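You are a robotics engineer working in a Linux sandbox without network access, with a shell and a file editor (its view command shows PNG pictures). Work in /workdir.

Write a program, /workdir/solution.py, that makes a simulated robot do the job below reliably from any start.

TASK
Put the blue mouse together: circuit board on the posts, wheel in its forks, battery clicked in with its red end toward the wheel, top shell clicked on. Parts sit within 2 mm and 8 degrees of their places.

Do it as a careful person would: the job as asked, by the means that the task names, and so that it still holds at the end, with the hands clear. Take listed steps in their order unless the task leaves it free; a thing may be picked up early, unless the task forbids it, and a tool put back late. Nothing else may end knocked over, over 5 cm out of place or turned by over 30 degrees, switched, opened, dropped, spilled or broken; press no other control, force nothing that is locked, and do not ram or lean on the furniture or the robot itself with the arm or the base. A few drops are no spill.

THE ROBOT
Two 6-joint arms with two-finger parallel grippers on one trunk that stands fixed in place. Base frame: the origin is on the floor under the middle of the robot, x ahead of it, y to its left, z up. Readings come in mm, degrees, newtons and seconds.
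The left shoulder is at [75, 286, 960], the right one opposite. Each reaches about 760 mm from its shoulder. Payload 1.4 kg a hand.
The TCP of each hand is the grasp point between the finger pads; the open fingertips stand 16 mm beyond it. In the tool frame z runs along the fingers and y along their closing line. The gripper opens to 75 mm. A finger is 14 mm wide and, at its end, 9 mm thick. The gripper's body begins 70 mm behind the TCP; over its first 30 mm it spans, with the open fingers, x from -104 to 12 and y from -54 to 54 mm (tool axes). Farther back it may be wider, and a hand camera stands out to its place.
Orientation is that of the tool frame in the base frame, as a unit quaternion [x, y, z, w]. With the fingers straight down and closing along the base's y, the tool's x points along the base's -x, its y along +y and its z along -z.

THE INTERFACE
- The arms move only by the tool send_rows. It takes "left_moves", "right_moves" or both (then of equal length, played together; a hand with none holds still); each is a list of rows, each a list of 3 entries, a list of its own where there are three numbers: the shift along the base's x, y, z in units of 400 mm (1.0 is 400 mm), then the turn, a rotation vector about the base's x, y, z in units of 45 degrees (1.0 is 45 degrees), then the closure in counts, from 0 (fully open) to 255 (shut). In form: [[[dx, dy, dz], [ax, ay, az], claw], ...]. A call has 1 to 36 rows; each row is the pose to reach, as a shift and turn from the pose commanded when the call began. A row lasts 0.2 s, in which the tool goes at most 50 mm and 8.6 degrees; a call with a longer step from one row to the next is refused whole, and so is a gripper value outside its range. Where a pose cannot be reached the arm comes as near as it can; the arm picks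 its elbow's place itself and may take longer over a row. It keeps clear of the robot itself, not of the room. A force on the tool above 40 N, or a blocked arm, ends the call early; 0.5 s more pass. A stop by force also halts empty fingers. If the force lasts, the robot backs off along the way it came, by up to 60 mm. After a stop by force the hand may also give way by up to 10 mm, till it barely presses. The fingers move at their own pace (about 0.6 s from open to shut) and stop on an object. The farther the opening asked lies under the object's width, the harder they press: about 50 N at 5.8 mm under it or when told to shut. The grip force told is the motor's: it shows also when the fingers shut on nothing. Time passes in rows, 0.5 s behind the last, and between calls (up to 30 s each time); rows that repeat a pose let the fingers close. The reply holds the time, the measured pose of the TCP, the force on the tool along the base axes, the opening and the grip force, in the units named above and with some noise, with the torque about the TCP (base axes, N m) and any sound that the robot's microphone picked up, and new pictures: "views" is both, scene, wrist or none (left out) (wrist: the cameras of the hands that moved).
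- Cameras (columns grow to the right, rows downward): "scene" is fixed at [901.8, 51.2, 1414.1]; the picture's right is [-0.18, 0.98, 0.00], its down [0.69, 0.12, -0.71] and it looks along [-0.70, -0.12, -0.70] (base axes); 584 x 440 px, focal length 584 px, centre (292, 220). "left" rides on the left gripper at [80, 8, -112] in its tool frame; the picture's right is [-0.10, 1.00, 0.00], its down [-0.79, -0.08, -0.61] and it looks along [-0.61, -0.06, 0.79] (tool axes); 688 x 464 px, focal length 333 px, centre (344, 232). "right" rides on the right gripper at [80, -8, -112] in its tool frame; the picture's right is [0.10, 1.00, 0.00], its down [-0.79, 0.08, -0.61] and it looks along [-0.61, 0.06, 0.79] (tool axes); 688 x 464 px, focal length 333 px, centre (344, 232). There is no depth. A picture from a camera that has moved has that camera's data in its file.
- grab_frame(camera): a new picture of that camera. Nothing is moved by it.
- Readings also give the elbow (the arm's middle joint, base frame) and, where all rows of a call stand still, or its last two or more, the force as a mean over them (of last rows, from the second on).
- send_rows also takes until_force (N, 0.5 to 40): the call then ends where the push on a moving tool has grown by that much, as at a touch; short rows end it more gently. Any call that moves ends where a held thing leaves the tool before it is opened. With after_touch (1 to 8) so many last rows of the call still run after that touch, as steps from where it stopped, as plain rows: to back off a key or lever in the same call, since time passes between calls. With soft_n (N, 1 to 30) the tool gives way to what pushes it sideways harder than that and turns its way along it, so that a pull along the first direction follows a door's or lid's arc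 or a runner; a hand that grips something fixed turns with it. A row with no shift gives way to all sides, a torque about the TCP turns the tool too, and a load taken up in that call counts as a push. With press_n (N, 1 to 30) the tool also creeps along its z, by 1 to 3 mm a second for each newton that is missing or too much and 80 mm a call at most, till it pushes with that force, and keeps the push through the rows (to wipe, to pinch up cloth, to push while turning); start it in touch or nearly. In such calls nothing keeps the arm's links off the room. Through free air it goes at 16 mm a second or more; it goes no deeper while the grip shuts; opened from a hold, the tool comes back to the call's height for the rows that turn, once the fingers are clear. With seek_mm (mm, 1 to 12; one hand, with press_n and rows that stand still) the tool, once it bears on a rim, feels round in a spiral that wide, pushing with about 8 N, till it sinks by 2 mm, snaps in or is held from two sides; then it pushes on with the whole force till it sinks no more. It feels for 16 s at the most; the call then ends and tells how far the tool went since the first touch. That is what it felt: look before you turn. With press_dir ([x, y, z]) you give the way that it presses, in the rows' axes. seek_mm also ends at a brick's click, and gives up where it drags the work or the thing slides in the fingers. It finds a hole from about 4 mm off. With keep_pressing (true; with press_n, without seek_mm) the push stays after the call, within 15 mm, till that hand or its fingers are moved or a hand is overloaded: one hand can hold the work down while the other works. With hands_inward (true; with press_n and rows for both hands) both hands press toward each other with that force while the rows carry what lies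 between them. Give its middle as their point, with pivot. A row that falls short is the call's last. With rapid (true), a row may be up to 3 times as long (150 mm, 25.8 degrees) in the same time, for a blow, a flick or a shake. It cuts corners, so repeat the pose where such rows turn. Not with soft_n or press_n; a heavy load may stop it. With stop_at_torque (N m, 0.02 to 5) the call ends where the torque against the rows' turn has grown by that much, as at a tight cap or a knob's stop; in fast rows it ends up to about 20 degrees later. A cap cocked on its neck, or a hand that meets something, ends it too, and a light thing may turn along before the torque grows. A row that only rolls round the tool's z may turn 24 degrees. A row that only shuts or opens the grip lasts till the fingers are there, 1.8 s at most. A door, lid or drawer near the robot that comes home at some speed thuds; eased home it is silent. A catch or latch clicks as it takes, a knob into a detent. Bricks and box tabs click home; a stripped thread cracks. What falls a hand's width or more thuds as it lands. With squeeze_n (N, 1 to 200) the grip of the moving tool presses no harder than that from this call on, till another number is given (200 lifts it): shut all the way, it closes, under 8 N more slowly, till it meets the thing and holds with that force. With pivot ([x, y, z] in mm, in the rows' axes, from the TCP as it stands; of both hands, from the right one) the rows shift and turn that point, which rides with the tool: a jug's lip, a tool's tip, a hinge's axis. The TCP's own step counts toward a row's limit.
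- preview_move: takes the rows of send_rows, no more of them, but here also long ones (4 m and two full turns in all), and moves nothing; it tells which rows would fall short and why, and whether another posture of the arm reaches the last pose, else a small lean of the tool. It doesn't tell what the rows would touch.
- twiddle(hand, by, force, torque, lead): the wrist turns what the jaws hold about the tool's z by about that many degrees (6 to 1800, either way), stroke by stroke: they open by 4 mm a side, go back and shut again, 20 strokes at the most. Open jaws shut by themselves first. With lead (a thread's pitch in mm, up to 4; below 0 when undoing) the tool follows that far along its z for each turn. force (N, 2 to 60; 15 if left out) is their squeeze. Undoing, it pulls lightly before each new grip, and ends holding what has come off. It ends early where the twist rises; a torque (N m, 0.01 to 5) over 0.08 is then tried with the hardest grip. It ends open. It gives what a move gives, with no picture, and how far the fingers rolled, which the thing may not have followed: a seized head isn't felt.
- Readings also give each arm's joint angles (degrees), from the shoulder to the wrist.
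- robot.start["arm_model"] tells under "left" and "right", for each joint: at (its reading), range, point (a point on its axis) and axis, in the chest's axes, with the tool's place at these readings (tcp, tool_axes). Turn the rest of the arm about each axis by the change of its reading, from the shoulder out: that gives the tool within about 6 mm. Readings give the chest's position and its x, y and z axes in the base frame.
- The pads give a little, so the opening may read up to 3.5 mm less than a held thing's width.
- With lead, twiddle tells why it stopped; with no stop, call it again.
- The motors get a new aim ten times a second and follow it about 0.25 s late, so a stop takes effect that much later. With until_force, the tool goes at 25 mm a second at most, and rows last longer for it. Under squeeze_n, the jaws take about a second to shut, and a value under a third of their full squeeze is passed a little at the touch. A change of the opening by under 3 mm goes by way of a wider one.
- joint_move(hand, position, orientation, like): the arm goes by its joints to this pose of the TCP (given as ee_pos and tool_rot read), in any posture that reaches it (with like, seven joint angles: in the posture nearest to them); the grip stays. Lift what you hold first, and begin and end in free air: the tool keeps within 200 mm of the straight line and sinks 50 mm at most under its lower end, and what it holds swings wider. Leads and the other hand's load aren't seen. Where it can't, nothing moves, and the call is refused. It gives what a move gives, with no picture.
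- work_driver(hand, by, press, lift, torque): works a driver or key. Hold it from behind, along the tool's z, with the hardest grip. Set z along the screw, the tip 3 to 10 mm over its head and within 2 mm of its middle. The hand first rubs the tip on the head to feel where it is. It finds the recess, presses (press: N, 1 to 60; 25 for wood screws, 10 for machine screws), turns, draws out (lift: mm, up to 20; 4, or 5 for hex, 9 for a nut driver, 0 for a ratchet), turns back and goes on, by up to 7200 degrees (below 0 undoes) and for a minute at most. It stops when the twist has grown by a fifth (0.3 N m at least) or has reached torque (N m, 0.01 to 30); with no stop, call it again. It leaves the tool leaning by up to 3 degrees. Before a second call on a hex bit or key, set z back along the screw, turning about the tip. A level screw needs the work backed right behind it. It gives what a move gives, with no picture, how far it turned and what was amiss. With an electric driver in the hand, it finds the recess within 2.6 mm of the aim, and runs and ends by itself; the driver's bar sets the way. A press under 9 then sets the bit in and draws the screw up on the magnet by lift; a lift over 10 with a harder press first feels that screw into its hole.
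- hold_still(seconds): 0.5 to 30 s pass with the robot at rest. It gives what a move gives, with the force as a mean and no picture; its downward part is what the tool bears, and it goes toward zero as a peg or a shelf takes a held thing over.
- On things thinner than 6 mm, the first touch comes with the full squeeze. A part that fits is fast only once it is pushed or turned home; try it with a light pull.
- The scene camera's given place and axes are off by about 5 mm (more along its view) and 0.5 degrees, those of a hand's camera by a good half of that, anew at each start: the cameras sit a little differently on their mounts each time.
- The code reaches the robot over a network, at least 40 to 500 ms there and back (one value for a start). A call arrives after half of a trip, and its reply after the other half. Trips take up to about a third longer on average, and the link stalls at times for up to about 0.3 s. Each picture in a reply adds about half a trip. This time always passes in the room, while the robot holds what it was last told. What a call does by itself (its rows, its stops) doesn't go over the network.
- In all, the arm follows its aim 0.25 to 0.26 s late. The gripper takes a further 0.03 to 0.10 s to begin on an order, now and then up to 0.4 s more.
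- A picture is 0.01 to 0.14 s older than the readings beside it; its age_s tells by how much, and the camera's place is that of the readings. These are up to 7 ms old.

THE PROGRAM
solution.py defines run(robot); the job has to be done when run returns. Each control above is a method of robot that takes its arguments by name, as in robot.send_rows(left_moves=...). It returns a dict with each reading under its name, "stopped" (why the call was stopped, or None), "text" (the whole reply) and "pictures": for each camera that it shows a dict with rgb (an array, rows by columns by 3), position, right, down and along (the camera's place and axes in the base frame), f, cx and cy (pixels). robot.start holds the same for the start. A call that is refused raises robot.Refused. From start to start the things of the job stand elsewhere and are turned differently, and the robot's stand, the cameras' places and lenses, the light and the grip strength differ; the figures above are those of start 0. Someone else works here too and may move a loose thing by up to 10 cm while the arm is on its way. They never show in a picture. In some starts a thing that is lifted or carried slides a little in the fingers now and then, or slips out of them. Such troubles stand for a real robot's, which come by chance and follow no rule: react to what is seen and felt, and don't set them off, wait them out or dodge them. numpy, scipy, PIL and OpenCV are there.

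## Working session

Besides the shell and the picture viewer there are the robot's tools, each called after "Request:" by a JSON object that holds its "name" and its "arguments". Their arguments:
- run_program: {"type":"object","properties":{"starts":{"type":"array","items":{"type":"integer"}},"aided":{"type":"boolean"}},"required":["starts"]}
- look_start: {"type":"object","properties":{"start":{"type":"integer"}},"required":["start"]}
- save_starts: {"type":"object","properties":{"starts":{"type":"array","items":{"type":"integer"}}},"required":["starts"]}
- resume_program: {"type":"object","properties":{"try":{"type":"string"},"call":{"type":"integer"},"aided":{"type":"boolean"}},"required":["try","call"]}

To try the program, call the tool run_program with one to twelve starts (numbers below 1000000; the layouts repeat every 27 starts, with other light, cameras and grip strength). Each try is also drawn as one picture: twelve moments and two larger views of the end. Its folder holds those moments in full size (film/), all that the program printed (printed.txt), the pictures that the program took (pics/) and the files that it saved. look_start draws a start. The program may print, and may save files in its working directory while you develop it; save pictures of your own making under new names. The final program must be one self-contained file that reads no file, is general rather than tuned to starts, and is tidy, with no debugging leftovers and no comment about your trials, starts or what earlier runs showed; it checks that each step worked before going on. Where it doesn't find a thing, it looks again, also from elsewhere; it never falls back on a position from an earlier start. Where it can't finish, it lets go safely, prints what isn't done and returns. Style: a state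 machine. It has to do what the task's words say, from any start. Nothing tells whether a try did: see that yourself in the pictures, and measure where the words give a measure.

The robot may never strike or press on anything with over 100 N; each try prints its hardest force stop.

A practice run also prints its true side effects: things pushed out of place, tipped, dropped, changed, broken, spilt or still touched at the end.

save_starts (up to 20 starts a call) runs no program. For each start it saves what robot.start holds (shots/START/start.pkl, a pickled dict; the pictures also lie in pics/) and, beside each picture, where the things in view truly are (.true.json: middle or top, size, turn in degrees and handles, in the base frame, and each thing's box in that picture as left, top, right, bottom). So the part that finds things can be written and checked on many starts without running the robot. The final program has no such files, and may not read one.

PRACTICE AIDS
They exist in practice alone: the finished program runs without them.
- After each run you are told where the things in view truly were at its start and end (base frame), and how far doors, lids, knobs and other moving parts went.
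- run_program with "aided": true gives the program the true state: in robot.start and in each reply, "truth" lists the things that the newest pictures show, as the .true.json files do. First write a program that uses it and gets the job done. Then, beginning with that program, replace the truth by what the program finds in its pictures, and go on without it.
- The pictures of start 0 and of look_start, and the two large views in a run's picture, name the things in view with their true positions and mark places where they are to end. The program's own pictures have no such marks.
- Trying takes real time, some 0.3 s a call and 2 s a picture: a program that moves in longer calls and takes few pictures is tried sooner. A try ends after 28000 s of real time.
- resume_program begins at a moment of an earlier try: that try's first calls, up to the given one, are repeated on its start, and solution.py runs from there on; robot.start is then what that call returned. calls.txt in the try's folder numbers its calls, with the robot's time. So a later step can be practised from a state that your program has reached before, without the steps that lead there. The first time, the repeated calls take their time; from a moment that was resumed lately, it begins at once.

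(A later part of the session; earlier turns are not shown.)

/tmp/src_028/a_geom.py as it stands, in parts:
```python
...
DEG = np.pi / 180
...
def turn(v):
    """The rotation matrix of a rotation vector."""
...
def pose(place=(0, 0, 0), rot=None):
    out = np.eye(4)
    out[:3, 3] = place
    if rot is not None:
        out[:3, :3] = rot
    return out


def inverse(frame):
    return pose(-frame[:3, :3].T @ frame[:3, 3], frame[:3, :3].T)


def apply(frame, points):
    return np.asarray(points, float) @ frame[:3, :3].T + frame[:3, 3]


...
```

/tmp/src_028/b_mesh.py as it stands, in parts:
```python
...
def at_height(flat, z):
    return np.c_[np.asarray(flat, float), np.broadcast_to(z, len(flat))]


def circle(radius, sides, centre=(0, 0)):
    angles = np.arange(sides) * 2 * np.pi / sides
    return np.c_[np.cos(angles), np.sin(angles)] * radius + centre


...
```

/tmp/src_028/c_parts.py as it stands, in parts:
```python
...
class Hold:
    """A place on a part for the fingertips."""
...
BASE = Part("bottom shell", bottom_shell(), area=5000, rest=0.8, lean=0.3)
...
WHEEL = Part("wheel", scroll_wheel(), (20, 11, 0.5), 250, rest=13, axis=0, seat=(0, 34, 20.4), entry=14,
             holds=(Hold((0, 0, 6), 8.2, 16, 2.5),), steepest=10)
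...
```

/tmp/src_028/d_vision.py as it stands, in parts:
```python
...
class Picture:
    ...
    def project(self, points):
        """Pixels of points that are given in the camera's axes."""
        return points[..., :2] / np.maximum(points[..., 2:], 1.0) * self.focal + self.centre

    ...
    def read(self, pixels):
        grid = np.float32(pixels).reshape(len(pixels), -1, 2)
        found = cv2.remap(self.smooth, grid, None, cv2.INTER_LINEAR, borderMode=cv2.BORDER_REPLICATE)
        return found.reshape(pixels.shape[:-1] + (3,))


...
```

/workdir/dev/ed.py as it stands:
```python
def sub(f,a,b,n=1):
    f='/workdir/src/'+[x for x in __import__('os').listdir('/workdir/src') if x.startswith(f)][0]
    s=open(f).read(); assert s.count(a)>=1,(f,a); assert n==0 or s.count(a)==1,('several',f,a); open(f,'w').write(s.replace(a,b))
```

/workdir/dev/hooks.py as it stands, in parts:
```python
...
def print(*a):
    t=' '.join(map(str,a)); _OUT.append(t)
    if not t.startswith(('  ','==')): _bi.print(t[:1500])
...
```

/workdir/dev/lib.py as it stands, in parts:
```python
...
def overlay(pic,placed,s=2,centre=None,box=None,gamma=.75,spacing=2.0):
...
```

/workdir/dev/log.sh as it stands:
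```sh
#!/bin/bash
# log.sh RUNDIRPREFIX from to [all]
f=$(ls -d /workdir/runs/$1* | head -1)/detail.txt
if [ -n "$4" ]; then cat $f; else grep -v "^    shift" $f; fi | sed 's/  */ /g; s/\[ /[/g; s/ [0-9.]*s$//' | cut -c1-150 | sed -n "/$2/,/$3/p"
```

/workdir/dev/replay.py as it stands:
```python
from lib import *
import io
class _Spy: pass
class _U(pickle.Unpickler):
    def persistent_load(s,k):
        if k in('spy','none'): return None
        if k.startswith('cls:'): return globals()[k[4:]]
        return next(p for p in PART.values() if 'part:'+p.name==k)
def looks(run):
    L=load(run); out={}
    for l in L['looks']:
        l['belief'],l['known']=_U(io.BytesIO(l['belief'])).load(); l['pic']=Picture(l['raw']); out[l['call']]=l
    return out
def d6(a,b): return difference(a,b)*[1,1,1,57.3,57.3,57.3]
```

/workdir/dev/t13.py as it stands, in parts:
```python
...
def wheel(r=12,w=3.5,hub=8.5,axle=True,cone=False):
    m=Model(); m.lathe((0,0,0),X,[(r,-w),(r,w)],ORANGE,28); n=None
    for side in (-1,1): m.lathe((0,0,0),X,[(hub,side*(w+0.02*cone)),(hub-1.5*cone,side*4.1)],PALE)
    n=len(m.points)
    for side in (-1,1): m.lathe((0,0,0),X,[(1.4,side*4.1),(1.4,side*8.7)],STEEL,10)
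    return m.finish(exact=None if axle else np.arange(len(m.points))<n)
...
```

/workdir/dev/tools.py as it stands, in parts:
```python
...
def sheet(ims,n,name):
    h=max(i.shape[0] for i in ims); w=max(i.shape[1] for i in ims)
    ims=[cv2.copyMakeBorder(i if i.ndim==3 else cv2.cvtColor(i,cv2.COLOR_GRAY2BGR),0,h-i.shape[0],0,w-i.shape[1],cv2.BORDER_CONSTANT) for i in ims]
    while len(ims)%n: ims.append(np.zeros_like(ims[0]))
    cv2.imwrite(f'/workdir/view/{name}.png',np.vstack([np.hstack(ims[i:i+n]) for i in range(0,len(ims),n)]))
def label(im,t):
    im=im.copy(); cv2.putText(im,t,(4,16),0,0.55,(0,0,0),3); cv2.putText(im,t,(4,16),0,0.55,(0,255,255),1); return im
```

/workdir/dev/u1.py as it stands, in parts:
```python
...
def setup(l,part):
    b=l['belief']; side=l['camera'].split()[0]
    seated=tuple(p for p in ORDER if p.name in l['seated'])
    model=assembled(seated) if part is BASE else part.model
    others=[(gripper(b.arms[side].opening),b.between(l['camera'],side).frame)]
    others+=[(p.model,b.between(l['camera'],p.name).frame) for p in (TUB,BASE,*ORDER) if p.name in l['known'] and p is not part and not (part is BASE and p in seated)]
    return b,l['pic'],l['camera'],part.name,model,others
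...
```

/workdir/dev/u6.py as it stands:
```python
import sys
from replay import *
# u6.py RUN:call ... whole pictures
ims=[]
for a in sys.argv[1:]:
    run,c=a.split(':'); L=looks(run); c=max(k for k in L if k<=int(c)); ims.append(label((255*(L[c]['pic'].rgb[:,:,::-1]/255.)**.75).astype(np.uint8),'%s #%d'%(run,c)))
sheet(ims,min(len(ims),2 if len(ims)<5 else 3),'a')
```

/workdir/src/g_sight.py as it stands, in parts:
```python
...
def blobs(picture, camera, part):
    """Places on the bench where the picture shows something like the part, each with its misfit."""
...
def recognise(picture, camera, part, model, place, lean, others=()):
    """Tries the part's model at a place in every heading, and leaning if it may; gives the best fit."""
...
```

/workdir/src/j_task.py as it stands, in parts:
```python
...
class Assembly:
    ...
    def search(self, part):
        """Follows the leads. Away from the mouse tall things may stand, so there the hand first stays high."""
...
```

```bash
cd /workdir/dev; ./log.sh 030_start57 'DROPPED' 'give_up' | grep -v "look #\|top shell\|^== rec\|^== cho" | cut -c1-130 | head -75; python3 u6.py 030_start64:141 030_start57:200 030_start66:200 027_start64:200
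```

```text
DROPPED battery f=0.27 [46.6 -7. 33.1] 0.0
Setback with the battery: dropped on purpose.
 grip #104 24.9 -> 25.0 0.0 F [1. -0.8 -0.1]
== find battery #105 t=213 cpu=48
 travel #106 left [460.7 37.1 874.9] miss [1.8 0.1 2. ] q [34. 53. 51. 63. 88. -1.] F [-1.3 1. -0.6]
 recognise battery [485.7 25.9 771. ] 0.88 n96 [470.9 15.6 775.8]
 battery ok *0.88 s0.3 d3.0 n98 [50.2 20.9 -2. 0.5 -0.1 -0.1]
 bottom shell ok *0.67 s2.2 d4.4 n1261 [437. 52.6 770. ]
== plan battery #107 t=218 cpu=50
== reach battery #107 t=218 cpu=54 ('left', (0, 0, -3.2), 0, -1, -5, 0, '')
 grip #108 24.9 -> 24.6 0.1 F [0.7 -0.4 0.1]
 travel #109 left [464.8 12. 837.5] miss [0.9 2.5 -2.5] q [32. 60. 46. 69. 94. 76.] F [-1.8 1. -0. ]
 bottom shell ok *0.70 s2.2 d3.5 n1230 [437.1 52.4 769.9]
 tub of screws ok *0.61 s3.3 d5.0 n183 [527.8 229.2 767.8]
 battery ok *0.73 s1.3 d0.9 n130 [47.5 16.9 -2.1 -0.9 -0.2 -0.5]
 battery ok *0.74 s0.8 d0.4 n148 [47.5 16.9 -2.1 -1.4 -0.2 -0.6]
 battery ok *0.69 s1.9 d1.0 n159 [47.5 16.9 -2.2 -1.4 -0.2 -0.6]
 exert #116 0 went [-0.5 -0. 0.1] lead [0.5 0. -0.1] F [-2. 0.9 0.2] op 24.6 
Setback with the battery: something is in the fingers' way.
 grip #117 24.9 -> 24.6 0.1 F [-1.4 0.7 -0.1]
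== find battery #118 t=243 cpu=56
 travel #119 left [461.1 22.5 875. ] miss [1.8 0.7 5.2] q [33. 56. 46. 69. 96. 50.] F [-1.2 0.6 -0.8]
 recognise battery [485.3 30.1 771. ] 0.76 n118 [467.3 15.6 778. ]
 battery ok *0.76 s0.1 d1.2 n121 [48.1 16.6 -0.9 -2.2 -0.1 -1.3]
 bottom shell ok *0.59 s1.1 d0.9 n1076 [437.8 53.7 770.2]
 tub of screws ok *0.55 s2.2 d1.5 n379 [528.3 228.6 767.9]
== plan battery #120 t=246 cpu=59
== reach battery #120 t=246 cpu=62 ('left', (0, 0, -3.2), 0, 1, 0, 0, '')
 grip #121 24.9 -> 25.2 0.1 F [-1.1 1. -0.6]
 travel #123 left [468.5 16.8 839.2] miss [-0.5 -1.1 -0.3] q [39. 57. 52. 68. 86. -98.] F [1. -0.7 0.1]
 bottom shell ok *0.66 s3.3 d4.5 n1284 [437.8 53.1 770.6]
 battery ok *0.67 s1.7 d1.7 n123 [47.7 16.8 -2.1 -0.4 -0.2 -0.4]
 battery ok *0.63 s1.0 d1.8 n142 [47.7 16.8 -2.2 -0. -0.2 -0.3]
 battery ok *0.59 s1.3 d1.7 n151 | 0.59 s0.3 d1.8 n151 [47.7 16.8 -2.2 0.1 -0.2 -0.3]
 exert #131 0 went [-0.3 1.7 0.5] lead [0.3 -1.6 -0.5] F [-1. 1. -0.4] op 25.2 
Setback with the battery: something is in the fingers' way.
 grip #132 24.9 -> 25.2 0.0 F [-1.2 1.1 -0. ]
== find battery #133 t=278 cpu=65
 travel #134 left [477. 46. 875.4] miss [-0.7 0.5 -0.6] q [33. 56. 45. 69. 81. -51.] F [-2.7 2. -0.5]
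 recognise battery [480.6 22.5 771. ] 0.82 n101 [469.3 14.8 776.5]
 battery ok *0.82 s0.3 d2.6 n103 [49.1 18.5 -1.8 1. -0.2 0.1]
 bottom shell ok *0.55 s2.0 d2.3 n1248 [437.8 52.9 770.9]
== plan battery #135 t=281 cpu=69
== reach battery #135 t=281 cpu=72 ('right', (0, 0, -3.2), 0, -1, -15, 0, '')
 travel #136 left [250. 310. 980.] miss [-0.2 2.2 1.6] q [-2. -7. 112. 73. 88. -3.] F [1.5 -0.3 0.8]
 grip #137 24.9 -> 25.7 0.1 F [-0.2 -0.1 0. ]
 travel #138 right [463.2 10.9 861. ] miss [-0.1 1.8 -1.5] q [37. 54. 53. 58. 88. -7.] F [0. 0.3 0.1]
 bottom shell ok *0.75 s1.3 d12.9 n1039 [437.7 52.7 770.3]
 battery ok *0.81 s1.2 d0.2 n121 [47.6 16.8 -2.2 -0.4 -0.2 -0.2]
 battery ok *0.81 s1.4 d1.6 n150 [47.6 16.8 -2.2 -0.8 -0.2 -0.3]
 battery ok *0.76 s0.3 d0.3 n155 [47.6 16.8 -2.2 -0.8 -0.2 -0.3]
 exert #146 0 went [0.3 0.6 0.1] lead [-0.3 -0.6 -0.1] F [2.7 1.7 1.1] op 25.7 
== pick battery #146 t=312 cpu=75
 grip #147 0.0 -> 12.6 52.4 F [0.6 0.9 0.3]
 #148 stopped in row 6 (right hand): the held thing left the tool; the commanded pose is now the measured one
Setback with the battery: the arm was stopped: stopped in row 6 (right hand): the held thing left the tool; the commanded pose is 
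 grip #149 24.9 -> 25.1 0.1 F [-0.1 0.1 0.2]
== find battery #150 t=320 cpu=76
 travel #152 right [448.7 3.7 870.8] miss [0.9 0.9 3.9] q [37. 45. 68. 46. 88. -1.] F [1.7 1.8 -0.3]
 recognise battery [465.3 13.3 771. ] 0.84 n142 [446.7 -4.7 778. ]
 battery ok *0.84 s0.1 d1.2 n143 [46.8 -12.2 -0.8 -1.6 -0.2 -0.6]
 bottom shell ok *0.71 s2.8 d3.6 n1043 [437.8 52.9 770.1]
== plan battery #153 t=324 cpu=78
== reach battery #153 t=324 cpu=81 ('left', (0, 0, -3.2), 0, -1, 0, 0, '')
 travel #154 right [250. -310. 980.] miss [-1.9 -0. 0.4] q [-3. -7. 111. 74. 89. -3.] F [1.3 0.5 0.2]
 grip #155 24.9 -> 25.2 0.1 F [-0. -0.1 -0.1]
 travel #156 left [443.1 -3.8 841.5] miss [1.6 2.2 6.7] q [33. 61. 47. 70. 86. 76.] F [4.9 -2.8 -0.2]
 bottom shell ok *0.73 s2.8 d4.0 n750 [438.1 52.7 770. ]
 battery ok *0.75 s0.9 d1.7 n129 [43.7 -12. -1.6 -2. -0.3 -0.1]
 battery ok *0.73 s1.9 d2.4 n146 [43.8 -11.7 -2.1 -2.1 -0.3 -0.1]
 battery ok *0.71 s1.6 d1.7 n158 [43.8 -11.5 -2.6 -2.2 -0.3 -0.2]
 exert #165 0 went [-0.1 -1.6 0.3] lead [0.1 1.5 -0.3] F [-0.3 0.4 0.5] op 25.2 
Setback with the battery: something is in the fingers' way.
 grip #166 24.9 -> 25.2 0.1 F [0.1 0.2 0.9]
== find battery #167 t=357 cpu=83
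```

View /workdir/view/a.png

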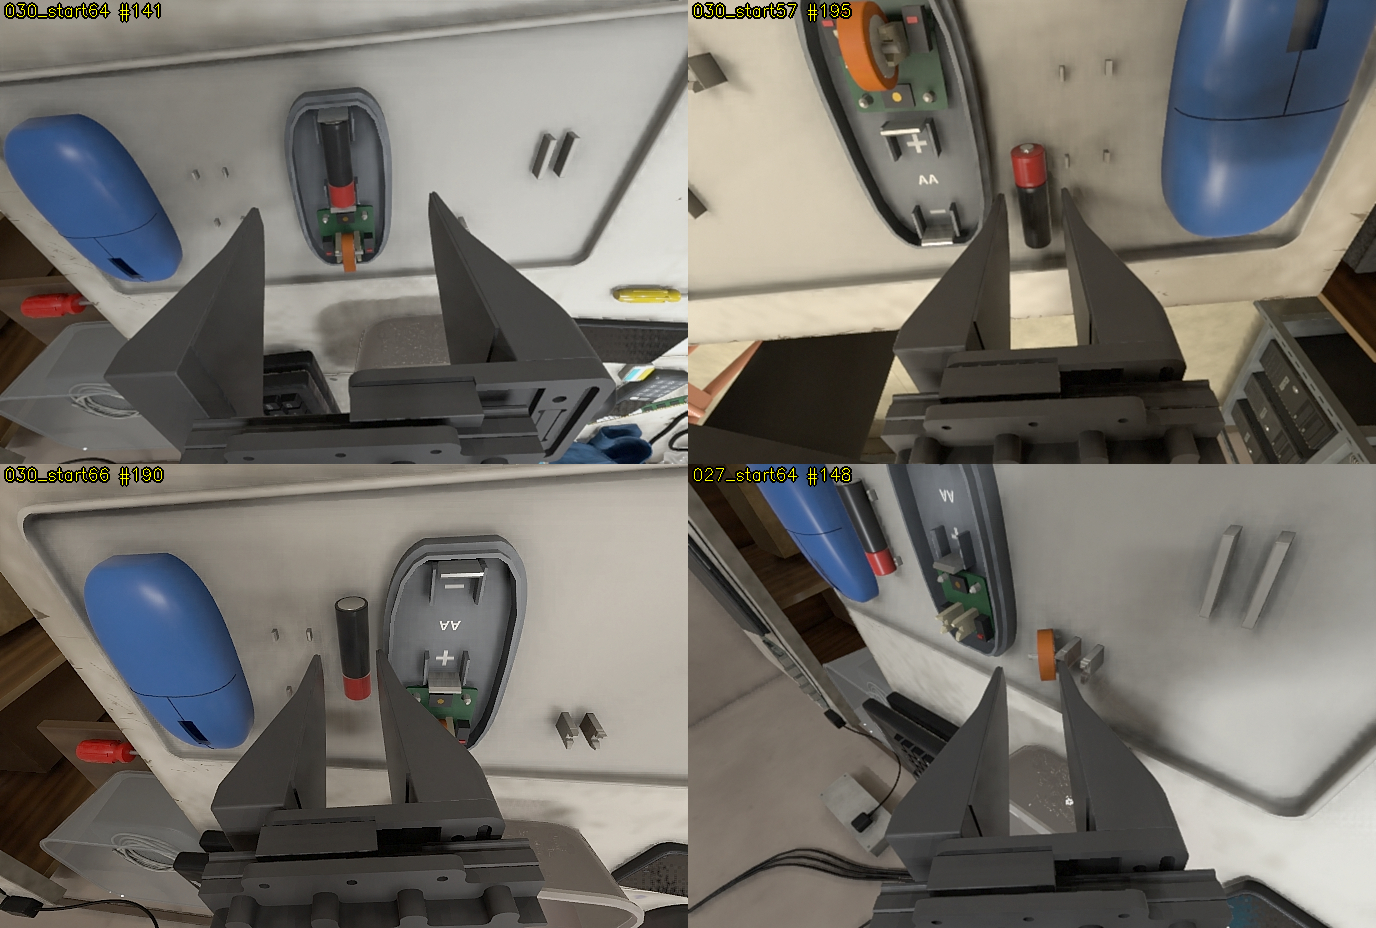

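```bash
cd /workdir/dev; cat > u7.py <<'EOF'
from u1 import *
ims=[]
for st in (54,57,59,62,64,66):
    run='027_start%d'%st; L=looks(run); txt=open(glob.glob('../runs/'+run+'/detail.txt')[0]).read()
    import re
    c0=int(re.search(r'DROPPED wheel.*?== find wheel  #(\d+)',txt,re.S).group(1))
    cs=[c for c in L if c>c0 and L[c]['state']=='find']; n=0
    for c in cs:
        l=L[c]; b=l['belief']; cam=b[l['camera']]; bl=blobs(l['pic'],cam,WHEEL)
        if not bl: continue
        p=min(bl,key=lambda x:x[0])[1]; u=l['pic'].project(apply(inverse(cam),p))
        if n in (0,3,6): ims.append(label(overlay(l['pic'],[],2,u,(280,260)),'%d #%d'%(st,c)))
        n+=1
    while len(ims)%3: ims.append(ims[-1]*0)
sheet(ims,6,'a')
EOF
python3 u7.py
```

```text
(no output)
```

View /workdir/view/a.png

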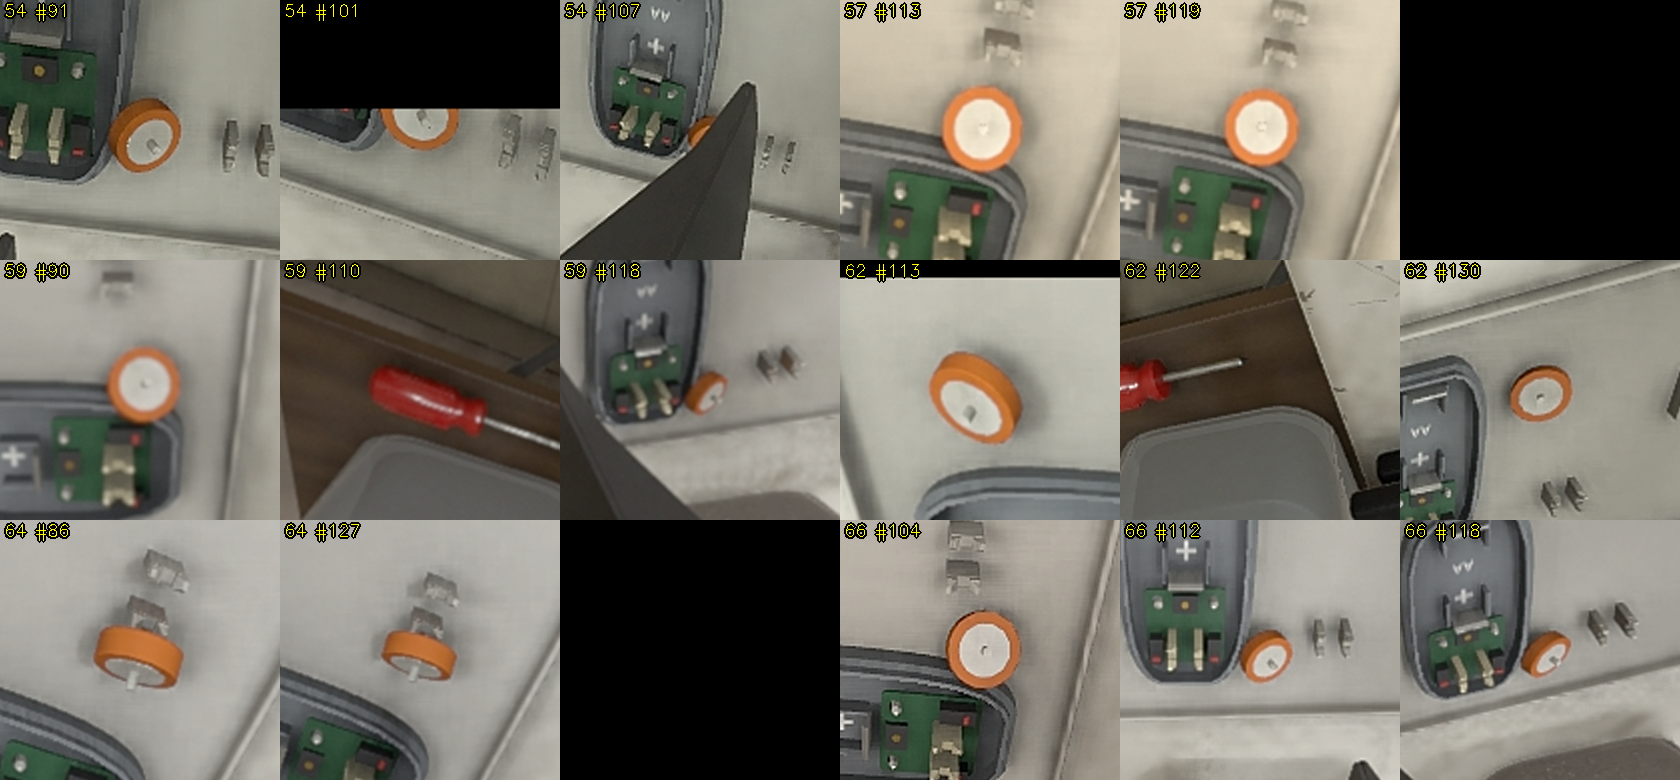

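```bash
cd /workdir/dev; python3 - <<'EOF'
from ed import sub
sub('c','''    across: int = 0         # the part's axis along which they close
    cost: float = 0
''','''    across: int = 0         # the part's axis along which they close
    cost: float = 0
    pitches: tuple = range(-45, 11, 5)                  # degrees by which the fingers' backs may be lowered
    leans: tuple = (0, -4, 4, -8, 8, -13, 13)           # and by which they may lean to a side
    spare: bool = False     # good only for moving the part to where another hold can be had
''')
sub('c','''    steepest: int = 0       # degrees by which the fingers' backs may be pitched down
''','')
sub('c','''             holds=(Hold((0, 6, 10.8), 15.2, 12, 2.5), Hold((0, 6, 8), 10, 13, 3.5, across=1, cost=0.7)), steepest=15)''',
'''             holds=(Hold((0, 6, 10.8), 15.2, 12, 2.5, pitches=range(-45, 16, 5)),
                    Hold((0, 6, 8), 10, 13, 3.5, across=1, cost=0.7, pitches=range(-45, 16, 5))))''')
sub('c','''             holds=(Hold((0, 0, 6), 8.2, 16, 2.5),), steepest=10)''',
'''             holds=(Hold((0, 0, 6), 8.2, 16, 2.5),
                    Hold((0, 0, -7), 24.2, 10, 2.5, across=1, pitches=(0, -15, 18, 25, -45), leans=(0,), spare=True)))''')
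sub('c','''               entry=13, holds=(Hold((0, 0, -3.2), 13.9, 11, 2.5),), clicks=True)''',
'''               entry=13, clicks=True,
               holds=(Hold((0, 0, -3.2), 13.9, 11, 2.5, pitches=range(-45, 1, 5)),
                      Hold((0, 0, -3.2), 50.4, 12, 2.5, across=1, pitches=(0, -15), leans=(0,), spare=True)))''')
sub('c','''seat=(0, 0, 7.1), entry=25.5,
           holds=tuple(Hold((0, y, 2.5), 58, 6, 2.2, cost=(y / 14) ** 2) for y in (0, -12, 12, -24)),
           steepest=10, clicks=True)''','''seat=(0, 0, 7.1), entry=25.5, clicks=True,
           holds=tuple(Hold((0, y, 2.5), 58, 6, 2.2, cost=(y / 14) ** 2) for y in (0, -12, 12, -24)))''')
sub('g','''    for leans in ([(0, 0)], circle(22 * DEG, 6))[:1 + (lean > 10)]:
        starts = [view @ pose(place, turn(np.r_[axis, 0]) @ turn(yaw * Z)) @ pose(-part.patch)
                  for axis in leans for yaw in np.arange(0, 360, 12) * DEG]''',
'''    slants = np.outer((22, 44, 64, 80), Y) * DEG if part is WHEEL else at_height(circle(22 * DEG, 6), 0)
    for leans in ([0 * Z], slants)[:1 + (lean > 10)]:
        starts = [view @ pose(place, turn(yaw * Z) @ turn(slant)) @ pose(-part.patch)
                  for slant in leans for yaw in np.arange(0, 360, 12) * DEG]''')
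sub('i','''        height = self.level + part.rest + 0.15 * lean
''','''        height = self.level + max(part.rest - 1, 0) * 0 + part.rest + 0.15 * lean
''')
sub('i','''        height = self.level + max(part.rest - 1, 0) * 0 + part.rest + 0.15 * lean
''','''        rest = -min(part.model.points @ frame[2, :3]) if part in self.fallen else part.rest
        height = self.level + rest + 0.15 * lean
''')
EOF
cat > u8.py <<'EOF'
from u1 import *
import re,time
ims=[]
for st in (54,57,59,62,64,66):
    run='027_start%d'%st; L=looks(run); txt=open(glob.glob('../runs/'+run+'/detail.txt')[0]).read()
    c0=int(re.search(r'DROPPED wheel.*?== find wheel  #(\d+)',txt,re.S).group(1))
    cs=[c for c in L if c>c0 and L[c]['state']=='find']; n=0
    for c in cs:
        l=L[c]; b=l['belief']; cam=b[l['camera']]; home=b[BASE.name][:3,3]
        bl=[x for x in blobs(l['pic'],cam,WHEEL) if np.linalg.norm(x[1]-home)<100]
        if not bl or n>=6: continue
        p=min(bl,key=lambda x:x[0])[1]; u=l['pic'].project(apply(inverse(cam),p))
        others=setup(l,WHEEL)[5]; t=time.time()
        f=recognise(l['pic'],cam,WHEEL,WHEEL.model,p,20,others); F=inverse(b[BASE.name])@cam@f.frame
        print(st,c,'%.2f n%d'%(f.score,f.count),F[:3,3],F[:3,0]*np.sign(F[2,0]),'range %.0f'%f.frame[2,3],'%.1fs'%(time.time()-t))
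        ims.append(label(overlay(l['pic'],[(WHEEL.model,f.frame)],3,u,(220,200)),'%d #%d %.2f'%(st,c,f.score))); n+=1
sheet(ims,7,'a')
EOF
python3 u8.py
```

```text
54 91 0.89 n94 [-34.69  36.21   7.98] [-0.49  0.03  0.87] range 223 2.0s
54 97 0.84 n68 [-36.38  36.29   8.59] [-0.49  0.03  0.87] range 309 1.4s
54 101 0.86 n42 [-37.61  39.75  10.34] [-0.42 -0.09  0.9 ] range 218 1.6s
54 103 0.77 n59 [-33.9   29.8    9.17] [-0.51  0.04  0.86] range 330 1.4s
54 107 0.67 n14 [-37.23  38.2    9.79] [-0.98 -0.15  0.09] range 349 0.3s
54 109 0.83 n93 [-32.15  35.09   7.92] [-0.5   0.04  0.86] range 235 1.7s
57 113 0.77 n108 [-35.39  36.9    8.78] [-0.51 -0.08  0.86] range 204 1.7s
57 115 0.89 n102 [-39.67  40.48   6.53] [-0.41 -0.1   0.91] range 224 1.8s
57 117 0.81 n99 [-36.05  34.63   6.54] [-0.39 -0.05  0.92] range 227 1.6s
57 119 0.82 n99 [-37.55  39.79   8.73] [-0.43 -0.07  0.9 ] range 221 1.9s
57 121 0.81 n99 [-37.    37.91   8.89] [-0.43 -0.05  0.9 ] range 220 1.9s
59 90 0.72 n98 [-31.25  42.19   9.38] [-0.49  0.1   0.87] range 225 1.7s
59 104 0.68 n85 [-36.39  44.87   8.27] [-0.48  0.12  0.87] range 219 1.6s
59 108 0.65 n61 [-31.47  45.94  12.31] [-0.47  0.12  0.87] range 314 1.4s
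59 110 0.41 n32 [-18.72  38.61  14.39] [-0.5   0.13  0.86] range 424 1.1s
59 113 0.56 n62 [-40.25  45.19  17.89] [-0.64  0.14  0.76] range 334 1.4s
59 118 0.56 n55 [-23.91  37.01  13.46] [-0.65  0.37  0.66] range 346 1.3s
62 113 0.80 n121 [-48.45 -34.98   6.23] [ 0.34 -0.23  0.91] range 188 1.9s
62 117 0.77 n98 [-49.   -34.73   5.85] [ 0.33 -0.22  0.92] range 220 1.6s
62 119 0.76 n97 [-48.36 -32.55   6.45] [ 0.33 -0.22  0.92] range 240 1.4s
62 125 0.61 n62 [-53.43 -32.73   9.14] [ 0.31 -0.25  0.92] range 325 1.1s
62 130 0.85 n83 [-46.57 -38.23   5.15] [ 0.32 -0.25  0.91] range 300 1.3s
62 134 0.87 n73 [-49.02 -32.62   7.94] [ 0.32 -0.26  0.91] range 312 1.3s
64 86 0.74 n87 [-52.57  35.36  11.59] [ 0.81 -0.    0.59] range 183 2.0s
64 100 0.79 n83 [-55.84  37.26   8.88] [0.8  0.01 0.6 ] range 218 1.8s
64 114 0.69 n73 [-52.94  33.8   10.61] [0.8  0.01 0.61] range 218 1.8s
64 127 0.67 n73 [-50.53  39.45  10.8 ] [0.79 0.01 0.61] range 219 1.7s
64 140 0.66 n74 [-50.84  40.08  10.01] [0.79 0.   0.61] range 218 1.7s
66 104 0.74 n105 [-35.34  40.16   7.48] [-0.42  0.12  0.9 ] range 219 1.8s
66 112 0.85 n70 [-36.18  39.24  12.55] [-0.39  0.08  0.92] range 302 1.4s
66 116 0.87 n48 [-38.    37.97   9.28] [-0.43  0.06  0.9 ] range 223 1.5s
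66 118 0.65 n61 [-33.52  32.85  14.33] [-0.39  0.06  0.92] range 329 1.4s
66 126 0.84 n103 [-39.54  46.28  10.06] [-0.4   0.07  0.91] range 230 1.8s
66 129 0.77 n79 [-39.69  38.67  10.93] [-0.39  0.09  0.92] range 227 1.5s
```

View /workdir/view/a.png

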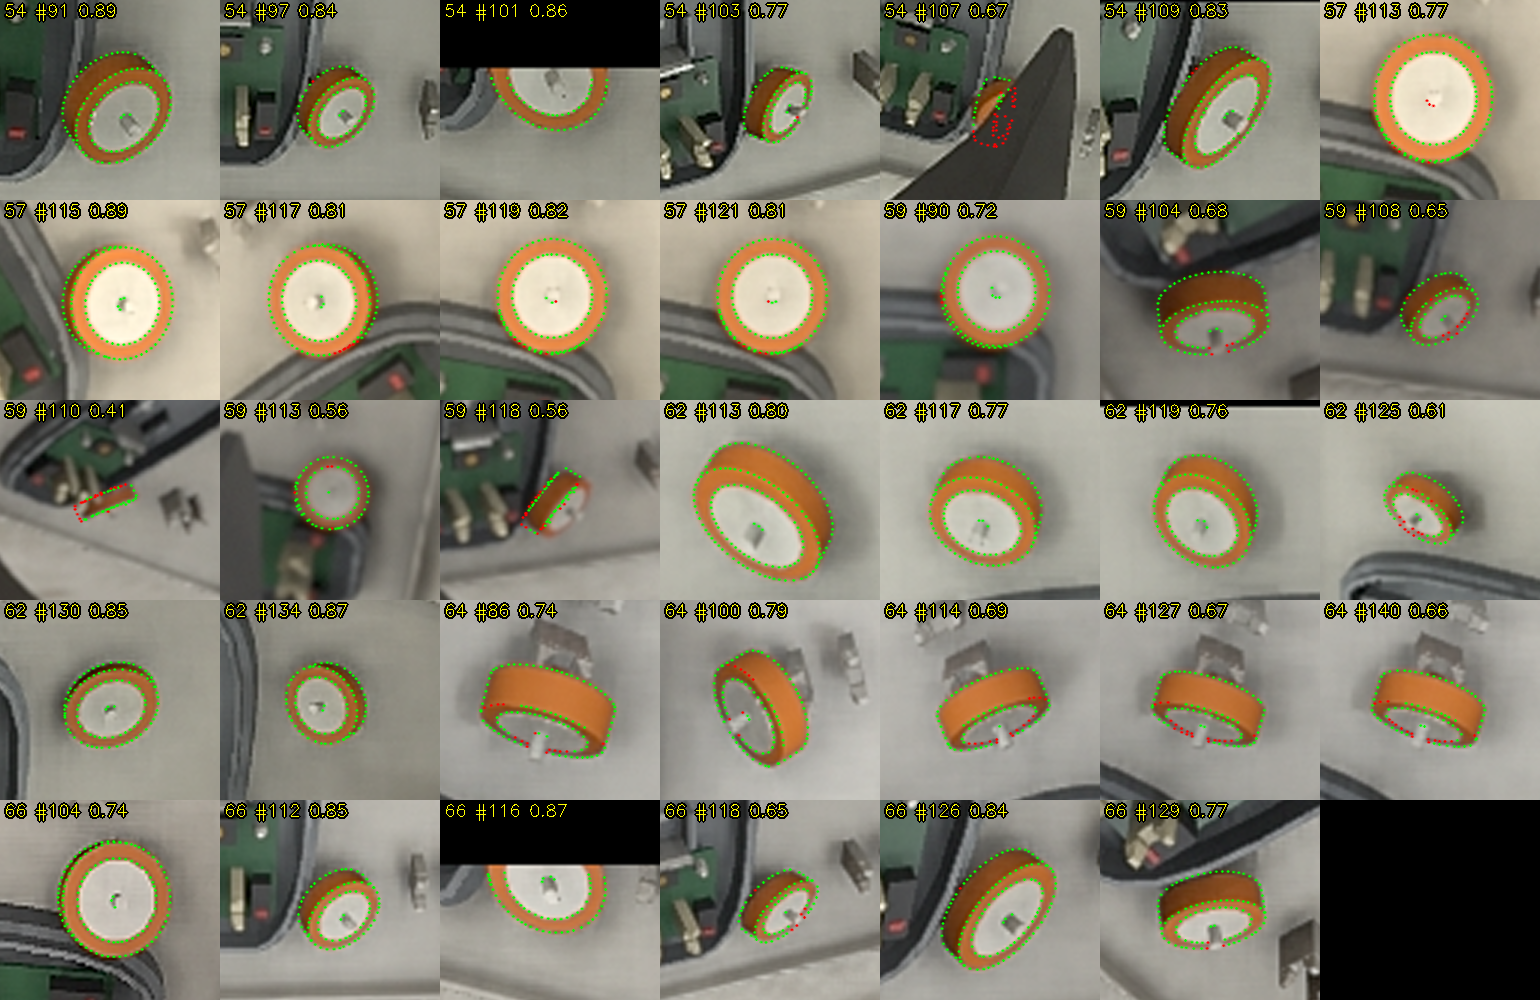

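```bash
cd /workdir; ls src dev dev/keep; wc -l src/*; cat src/h_plan*
```

```text
dev:
b0.txt
b1.txt
base.pkl
battery.pkl
bench.py
bench2.py
bench3.py
bias.py
bias2.py
board.pkl
board2.pkl
build.sh
bviews.pkl
calib.py
ed.py
ex1.py
ex2.py
ex3.py
ex4.py
ex5.py
ex6.py
ex7.py
ex8.py
ex9.py
explib.py
feat.pk
feat.py
feat2.py
finger.pkl
fit_all.py
fit_base.py
fit_finger.py
fits.pk
fric.py
hooks.py
keep
kfit.py
kfit2.py
kin.py
known.pk
known.py
lib.py
log.sh
mkref.py
mkset.py
p_log.py
p_shade.py
part.sh
plot.py
prof.py
ref004.pkl
ref005.pkl
ref006.pkl
ref007.pkl
refA.pk
refB.pk
replay.py
set.pk
shapes.py
show.py
sum.sh
t1.py
t10.py
t11.py
t12.py
t13.py
t2.py
t3.py
t4.py
t5.py
t6.py
t7.py
t8.py
t9.py
tools.py
top.pkl
tubfit.py
u1.pk
u1.py
u2.py
u3.pk
u3.py
u4.py
u5.py
u6.py
u7.py
u8.py
var_B.py
var_C.py
var_D.py
wheel.pkl
wild.txt

dev/keep:
solution_028.py
src_028

src:
a_geom.py
b_mesh.py
c_parts.py
d_vision.py
e_arm.py
f_belief.py
g_sight.py
h_plan.py
i_work.py
j_task.py
   79 src/a_geom.py
  117 src/b_mesh.py
  183 src/c_parts.py
  248 src/d_vision.py
  129 src/e_arm.py
  132 src/f_belief.py
  133 src/g_sight.py
  142 src/h_plan.py
  310 src/i_work.py
  381 src/j_task.py
 1854 total
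# ---------------------------------------------------------------- choosing how to hold a part

FINGERTIP = np.array([-1.6, 0, 16])
DOWN = np.diag([-1.0, 1, -1])
HOVER = 45
BEAM = (pose(), np.array([-50, -432, 0]), np.array([172, 432, 862]))
# A finger takes up the room of these blocks: tool z of the lower face, x of the back, thickness.
FINGER_BLOCKS = ((16, -8.6, 9), (4.5, -38, 12), (-16, -66, 20), (-42, -95, 22))


@functools.cache
def hand_points(opening):
    """Points on the underside of the fingers, the gripper's body and its camera, in the tool's axes."""
    fingers = [(x, side * (opening / 2 + out), z) for z, back, thick in FINGER_BLOCKS for side in (-1, 1)
               for x in np.linspace(back, 5.4, int(-back / 10) + 2) for out in (0, thick)]
    body = itertools.product(np.linspace(-104, 12, 5), np.linspace(-54, 54, 5), [-70])
    camera = [(x, y, z) for x, z in ((55, -92), (80, -103), (105, -120)) for y in (-32, 0, 32)]
    return np.array([*fingers, *body, *camera])


def distances(points, boxes):
    """From each point to the nearest of the boxes, which are given as (frame, low corner, high corner)."""
    least = np.inf
    for frame, low, high in boxes:
        inside = apply(inverse(frame), points)
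        outside = np.maximum(low - inside, inside - high)
        least = np.minimum(least, np.linalg.norm(np.maximum(outside, 0), axis=-1) + np.minimum(outside.max(-1), 0))
    return least


def clearance(points, boxes):
    return distances(points, boxes).min()


def strain(arm, joints):
    """Grows as a posture nears the joints' limits or full stretch."""
    if joints is None:
        return np.inf
    margins = np.minimum(joints - arm.limits[0], arm.limits[1] - joints) / DEG
    elbow = joints[2] / DEG
    if margins.min() < 3 or elbow < 24:
        return np.inf
    return (np.maximum(20 - margins, 0) ** 2).sum() / 100 + (max(52 - elbow, 0) / 12) ** 2


@dataclasses.dataclass
class Grasp:
    """A way to hold a part: facing tells at which of its ends the camera is; the angles are in degrees."""
    part: Part
    hold: Hold
    side: str
    facing: int
    pitch: float
    lean: float

    @property
    def kind(self):
        return self.hold.point, self.side, self.facing

    @property
    def oddness(self):
        return (self.pitch / 18) ** 2 + (self.lean / 5) ** 2 + self.hold.cost + 0.5 * (self.facing > 0)

    @property
    def opening(self):
        return self.hold.width + self.hold.room

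    def tool(self, held=False):
        """The tool's pose in the part's axes. Once held, a part with flat sides lies square to the pads."""
        lean = (0 if held and self.part.axis != 1 else self.lean) * DEG
        rot = turn(self.hold.across * np.pi / 2 * Z) @ turn(lean * Y) @ np.c_[self.facing * Y, self.facing * X, -Z]
        rise = 7 * abs(np.sin(self.pitch * DEG)) + (self.hold.width / 2 + 6) * abs(np.sin(lean))
        return pose(self.hold.point + rise * Z, rot @ turn(self.pitch * DEG * Y)) @ pose(-FINGERTIP)


class Planner:
    """Weighs the grasps for a part; those of a kind that has failed cost more."""

    def __init__(self, belief, part, failed):
        self.belief, self.failed = belief, failed
        choices = itertools.product(part.holds, belief.arms, (-1, 1), range(-45, part.steepest + 1, 5),
                                    (0, -4, 4, -8, 8, -13, 13))
        self.grasps = sorted((Grasp(part, *choice) for choice in choices), key=self.cost)

    def cost(self, grasp):
        return grasp.oddness + 2 * self.failed.count(grasp.kind)

    def awkwardness(self, grasp, frame, boxes, held):
        """How awkward it is to have the hand on the part at this pose, and above it; infinite if impossible."""
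        belief, hand = self.belief, hand_points(grasp.opening)
        arm, tool = belief.arms[grasp.side], frame @ grasp.tool(held)
        points = apply(tool, hand)
        gap = min(clearance(points, boxes), points[hand[:, 2] < 0, 2].min() - belief["bench"][2, 3] - 6)
        if gap < 0:
            return np.inf
        joints = belief.joints_for(grasp.side, tool)
        cost = strain(arm, joints)
        if np.isfinite(cost):
            cost += strain(arm, belief.joints_for(grasp.side, pose(HOVER * Z) @ tool, joints))
        eye = (tool @ arm.mount)[:3, 3] + 10 * Z
        sightlines = np.linspace(apply(frame, (grasp.part.corners + grasp.part.centre) / 2), eye, 16)[2:]
        hidden = (distances(sightlines, boxes) < 0).any(0).mean()
        return cost / 2 + (max(10 - gap, 0) / 4) ** 2 + 8 * hidden

    def direct(self, source, around_source, seat, around_seat):
        """The cost of the easiest way from one pose to the other, and its grasp."""
        least, best, at_seat = np.inf, None, {}
        for grasp in itertools.takewhile(lambda grasp: self.cost(grasp) < least, self.grasps):
            key = grasp.side, grasp.tool(held=True).tobytes()
            if key not in at_seat:
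                at_seat[key] = self.awkwardness(grasp, seat, around_seat, held=True)
            cost = self.cost(grasp) + at_seat[key]
            if cost < least:
                cost += self.awkwardness(grasp, source, around_source, held=False)
            if cost < least:
                least, best = cost, grasp
        return least, best

    def shortlist(self, frame, boxes, held):
        """The easiest grasp of each kind at a pose, with its cost."""
        best = {}
        for grasp in self.grasps:
            least = best.get(grasp.kind, (np.inf,))[0]
            if self.cost(grasp) < least:
                cost = self.cost(grasp) + self.awkwardness(grasp, frame, boxes, held)
                if cost < least:
                    best[grasp.kind] = cost, grasp
        return sorted(best.values(), key=lambda choice: choice[0])[:4]

    def detour(self, firsts, seconds, spots, boxes):
        """The easiest way with a change of grasp at one of these spots: its cost, first grasp and stopover."""
        best = np.inf, None, None
        for spot, yaw in itertools.product(spots, np.arange(0, 360, 20) * DEG):
            frame = pose(spot, turn(yaw * Z))
            after = min((cost + self.awkwardness(grasp, frame, boxes, False) for cost, grasp in seconds), default=99)
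            for cost, grasp in firsts:
                if cost + after < best[0]:
                    total = cost + after + self.awkwardness(grasp, frame, boxes, True)
                    best = min(best, (total, grasp, frame), key=lambda way: way[0])
        return best
```

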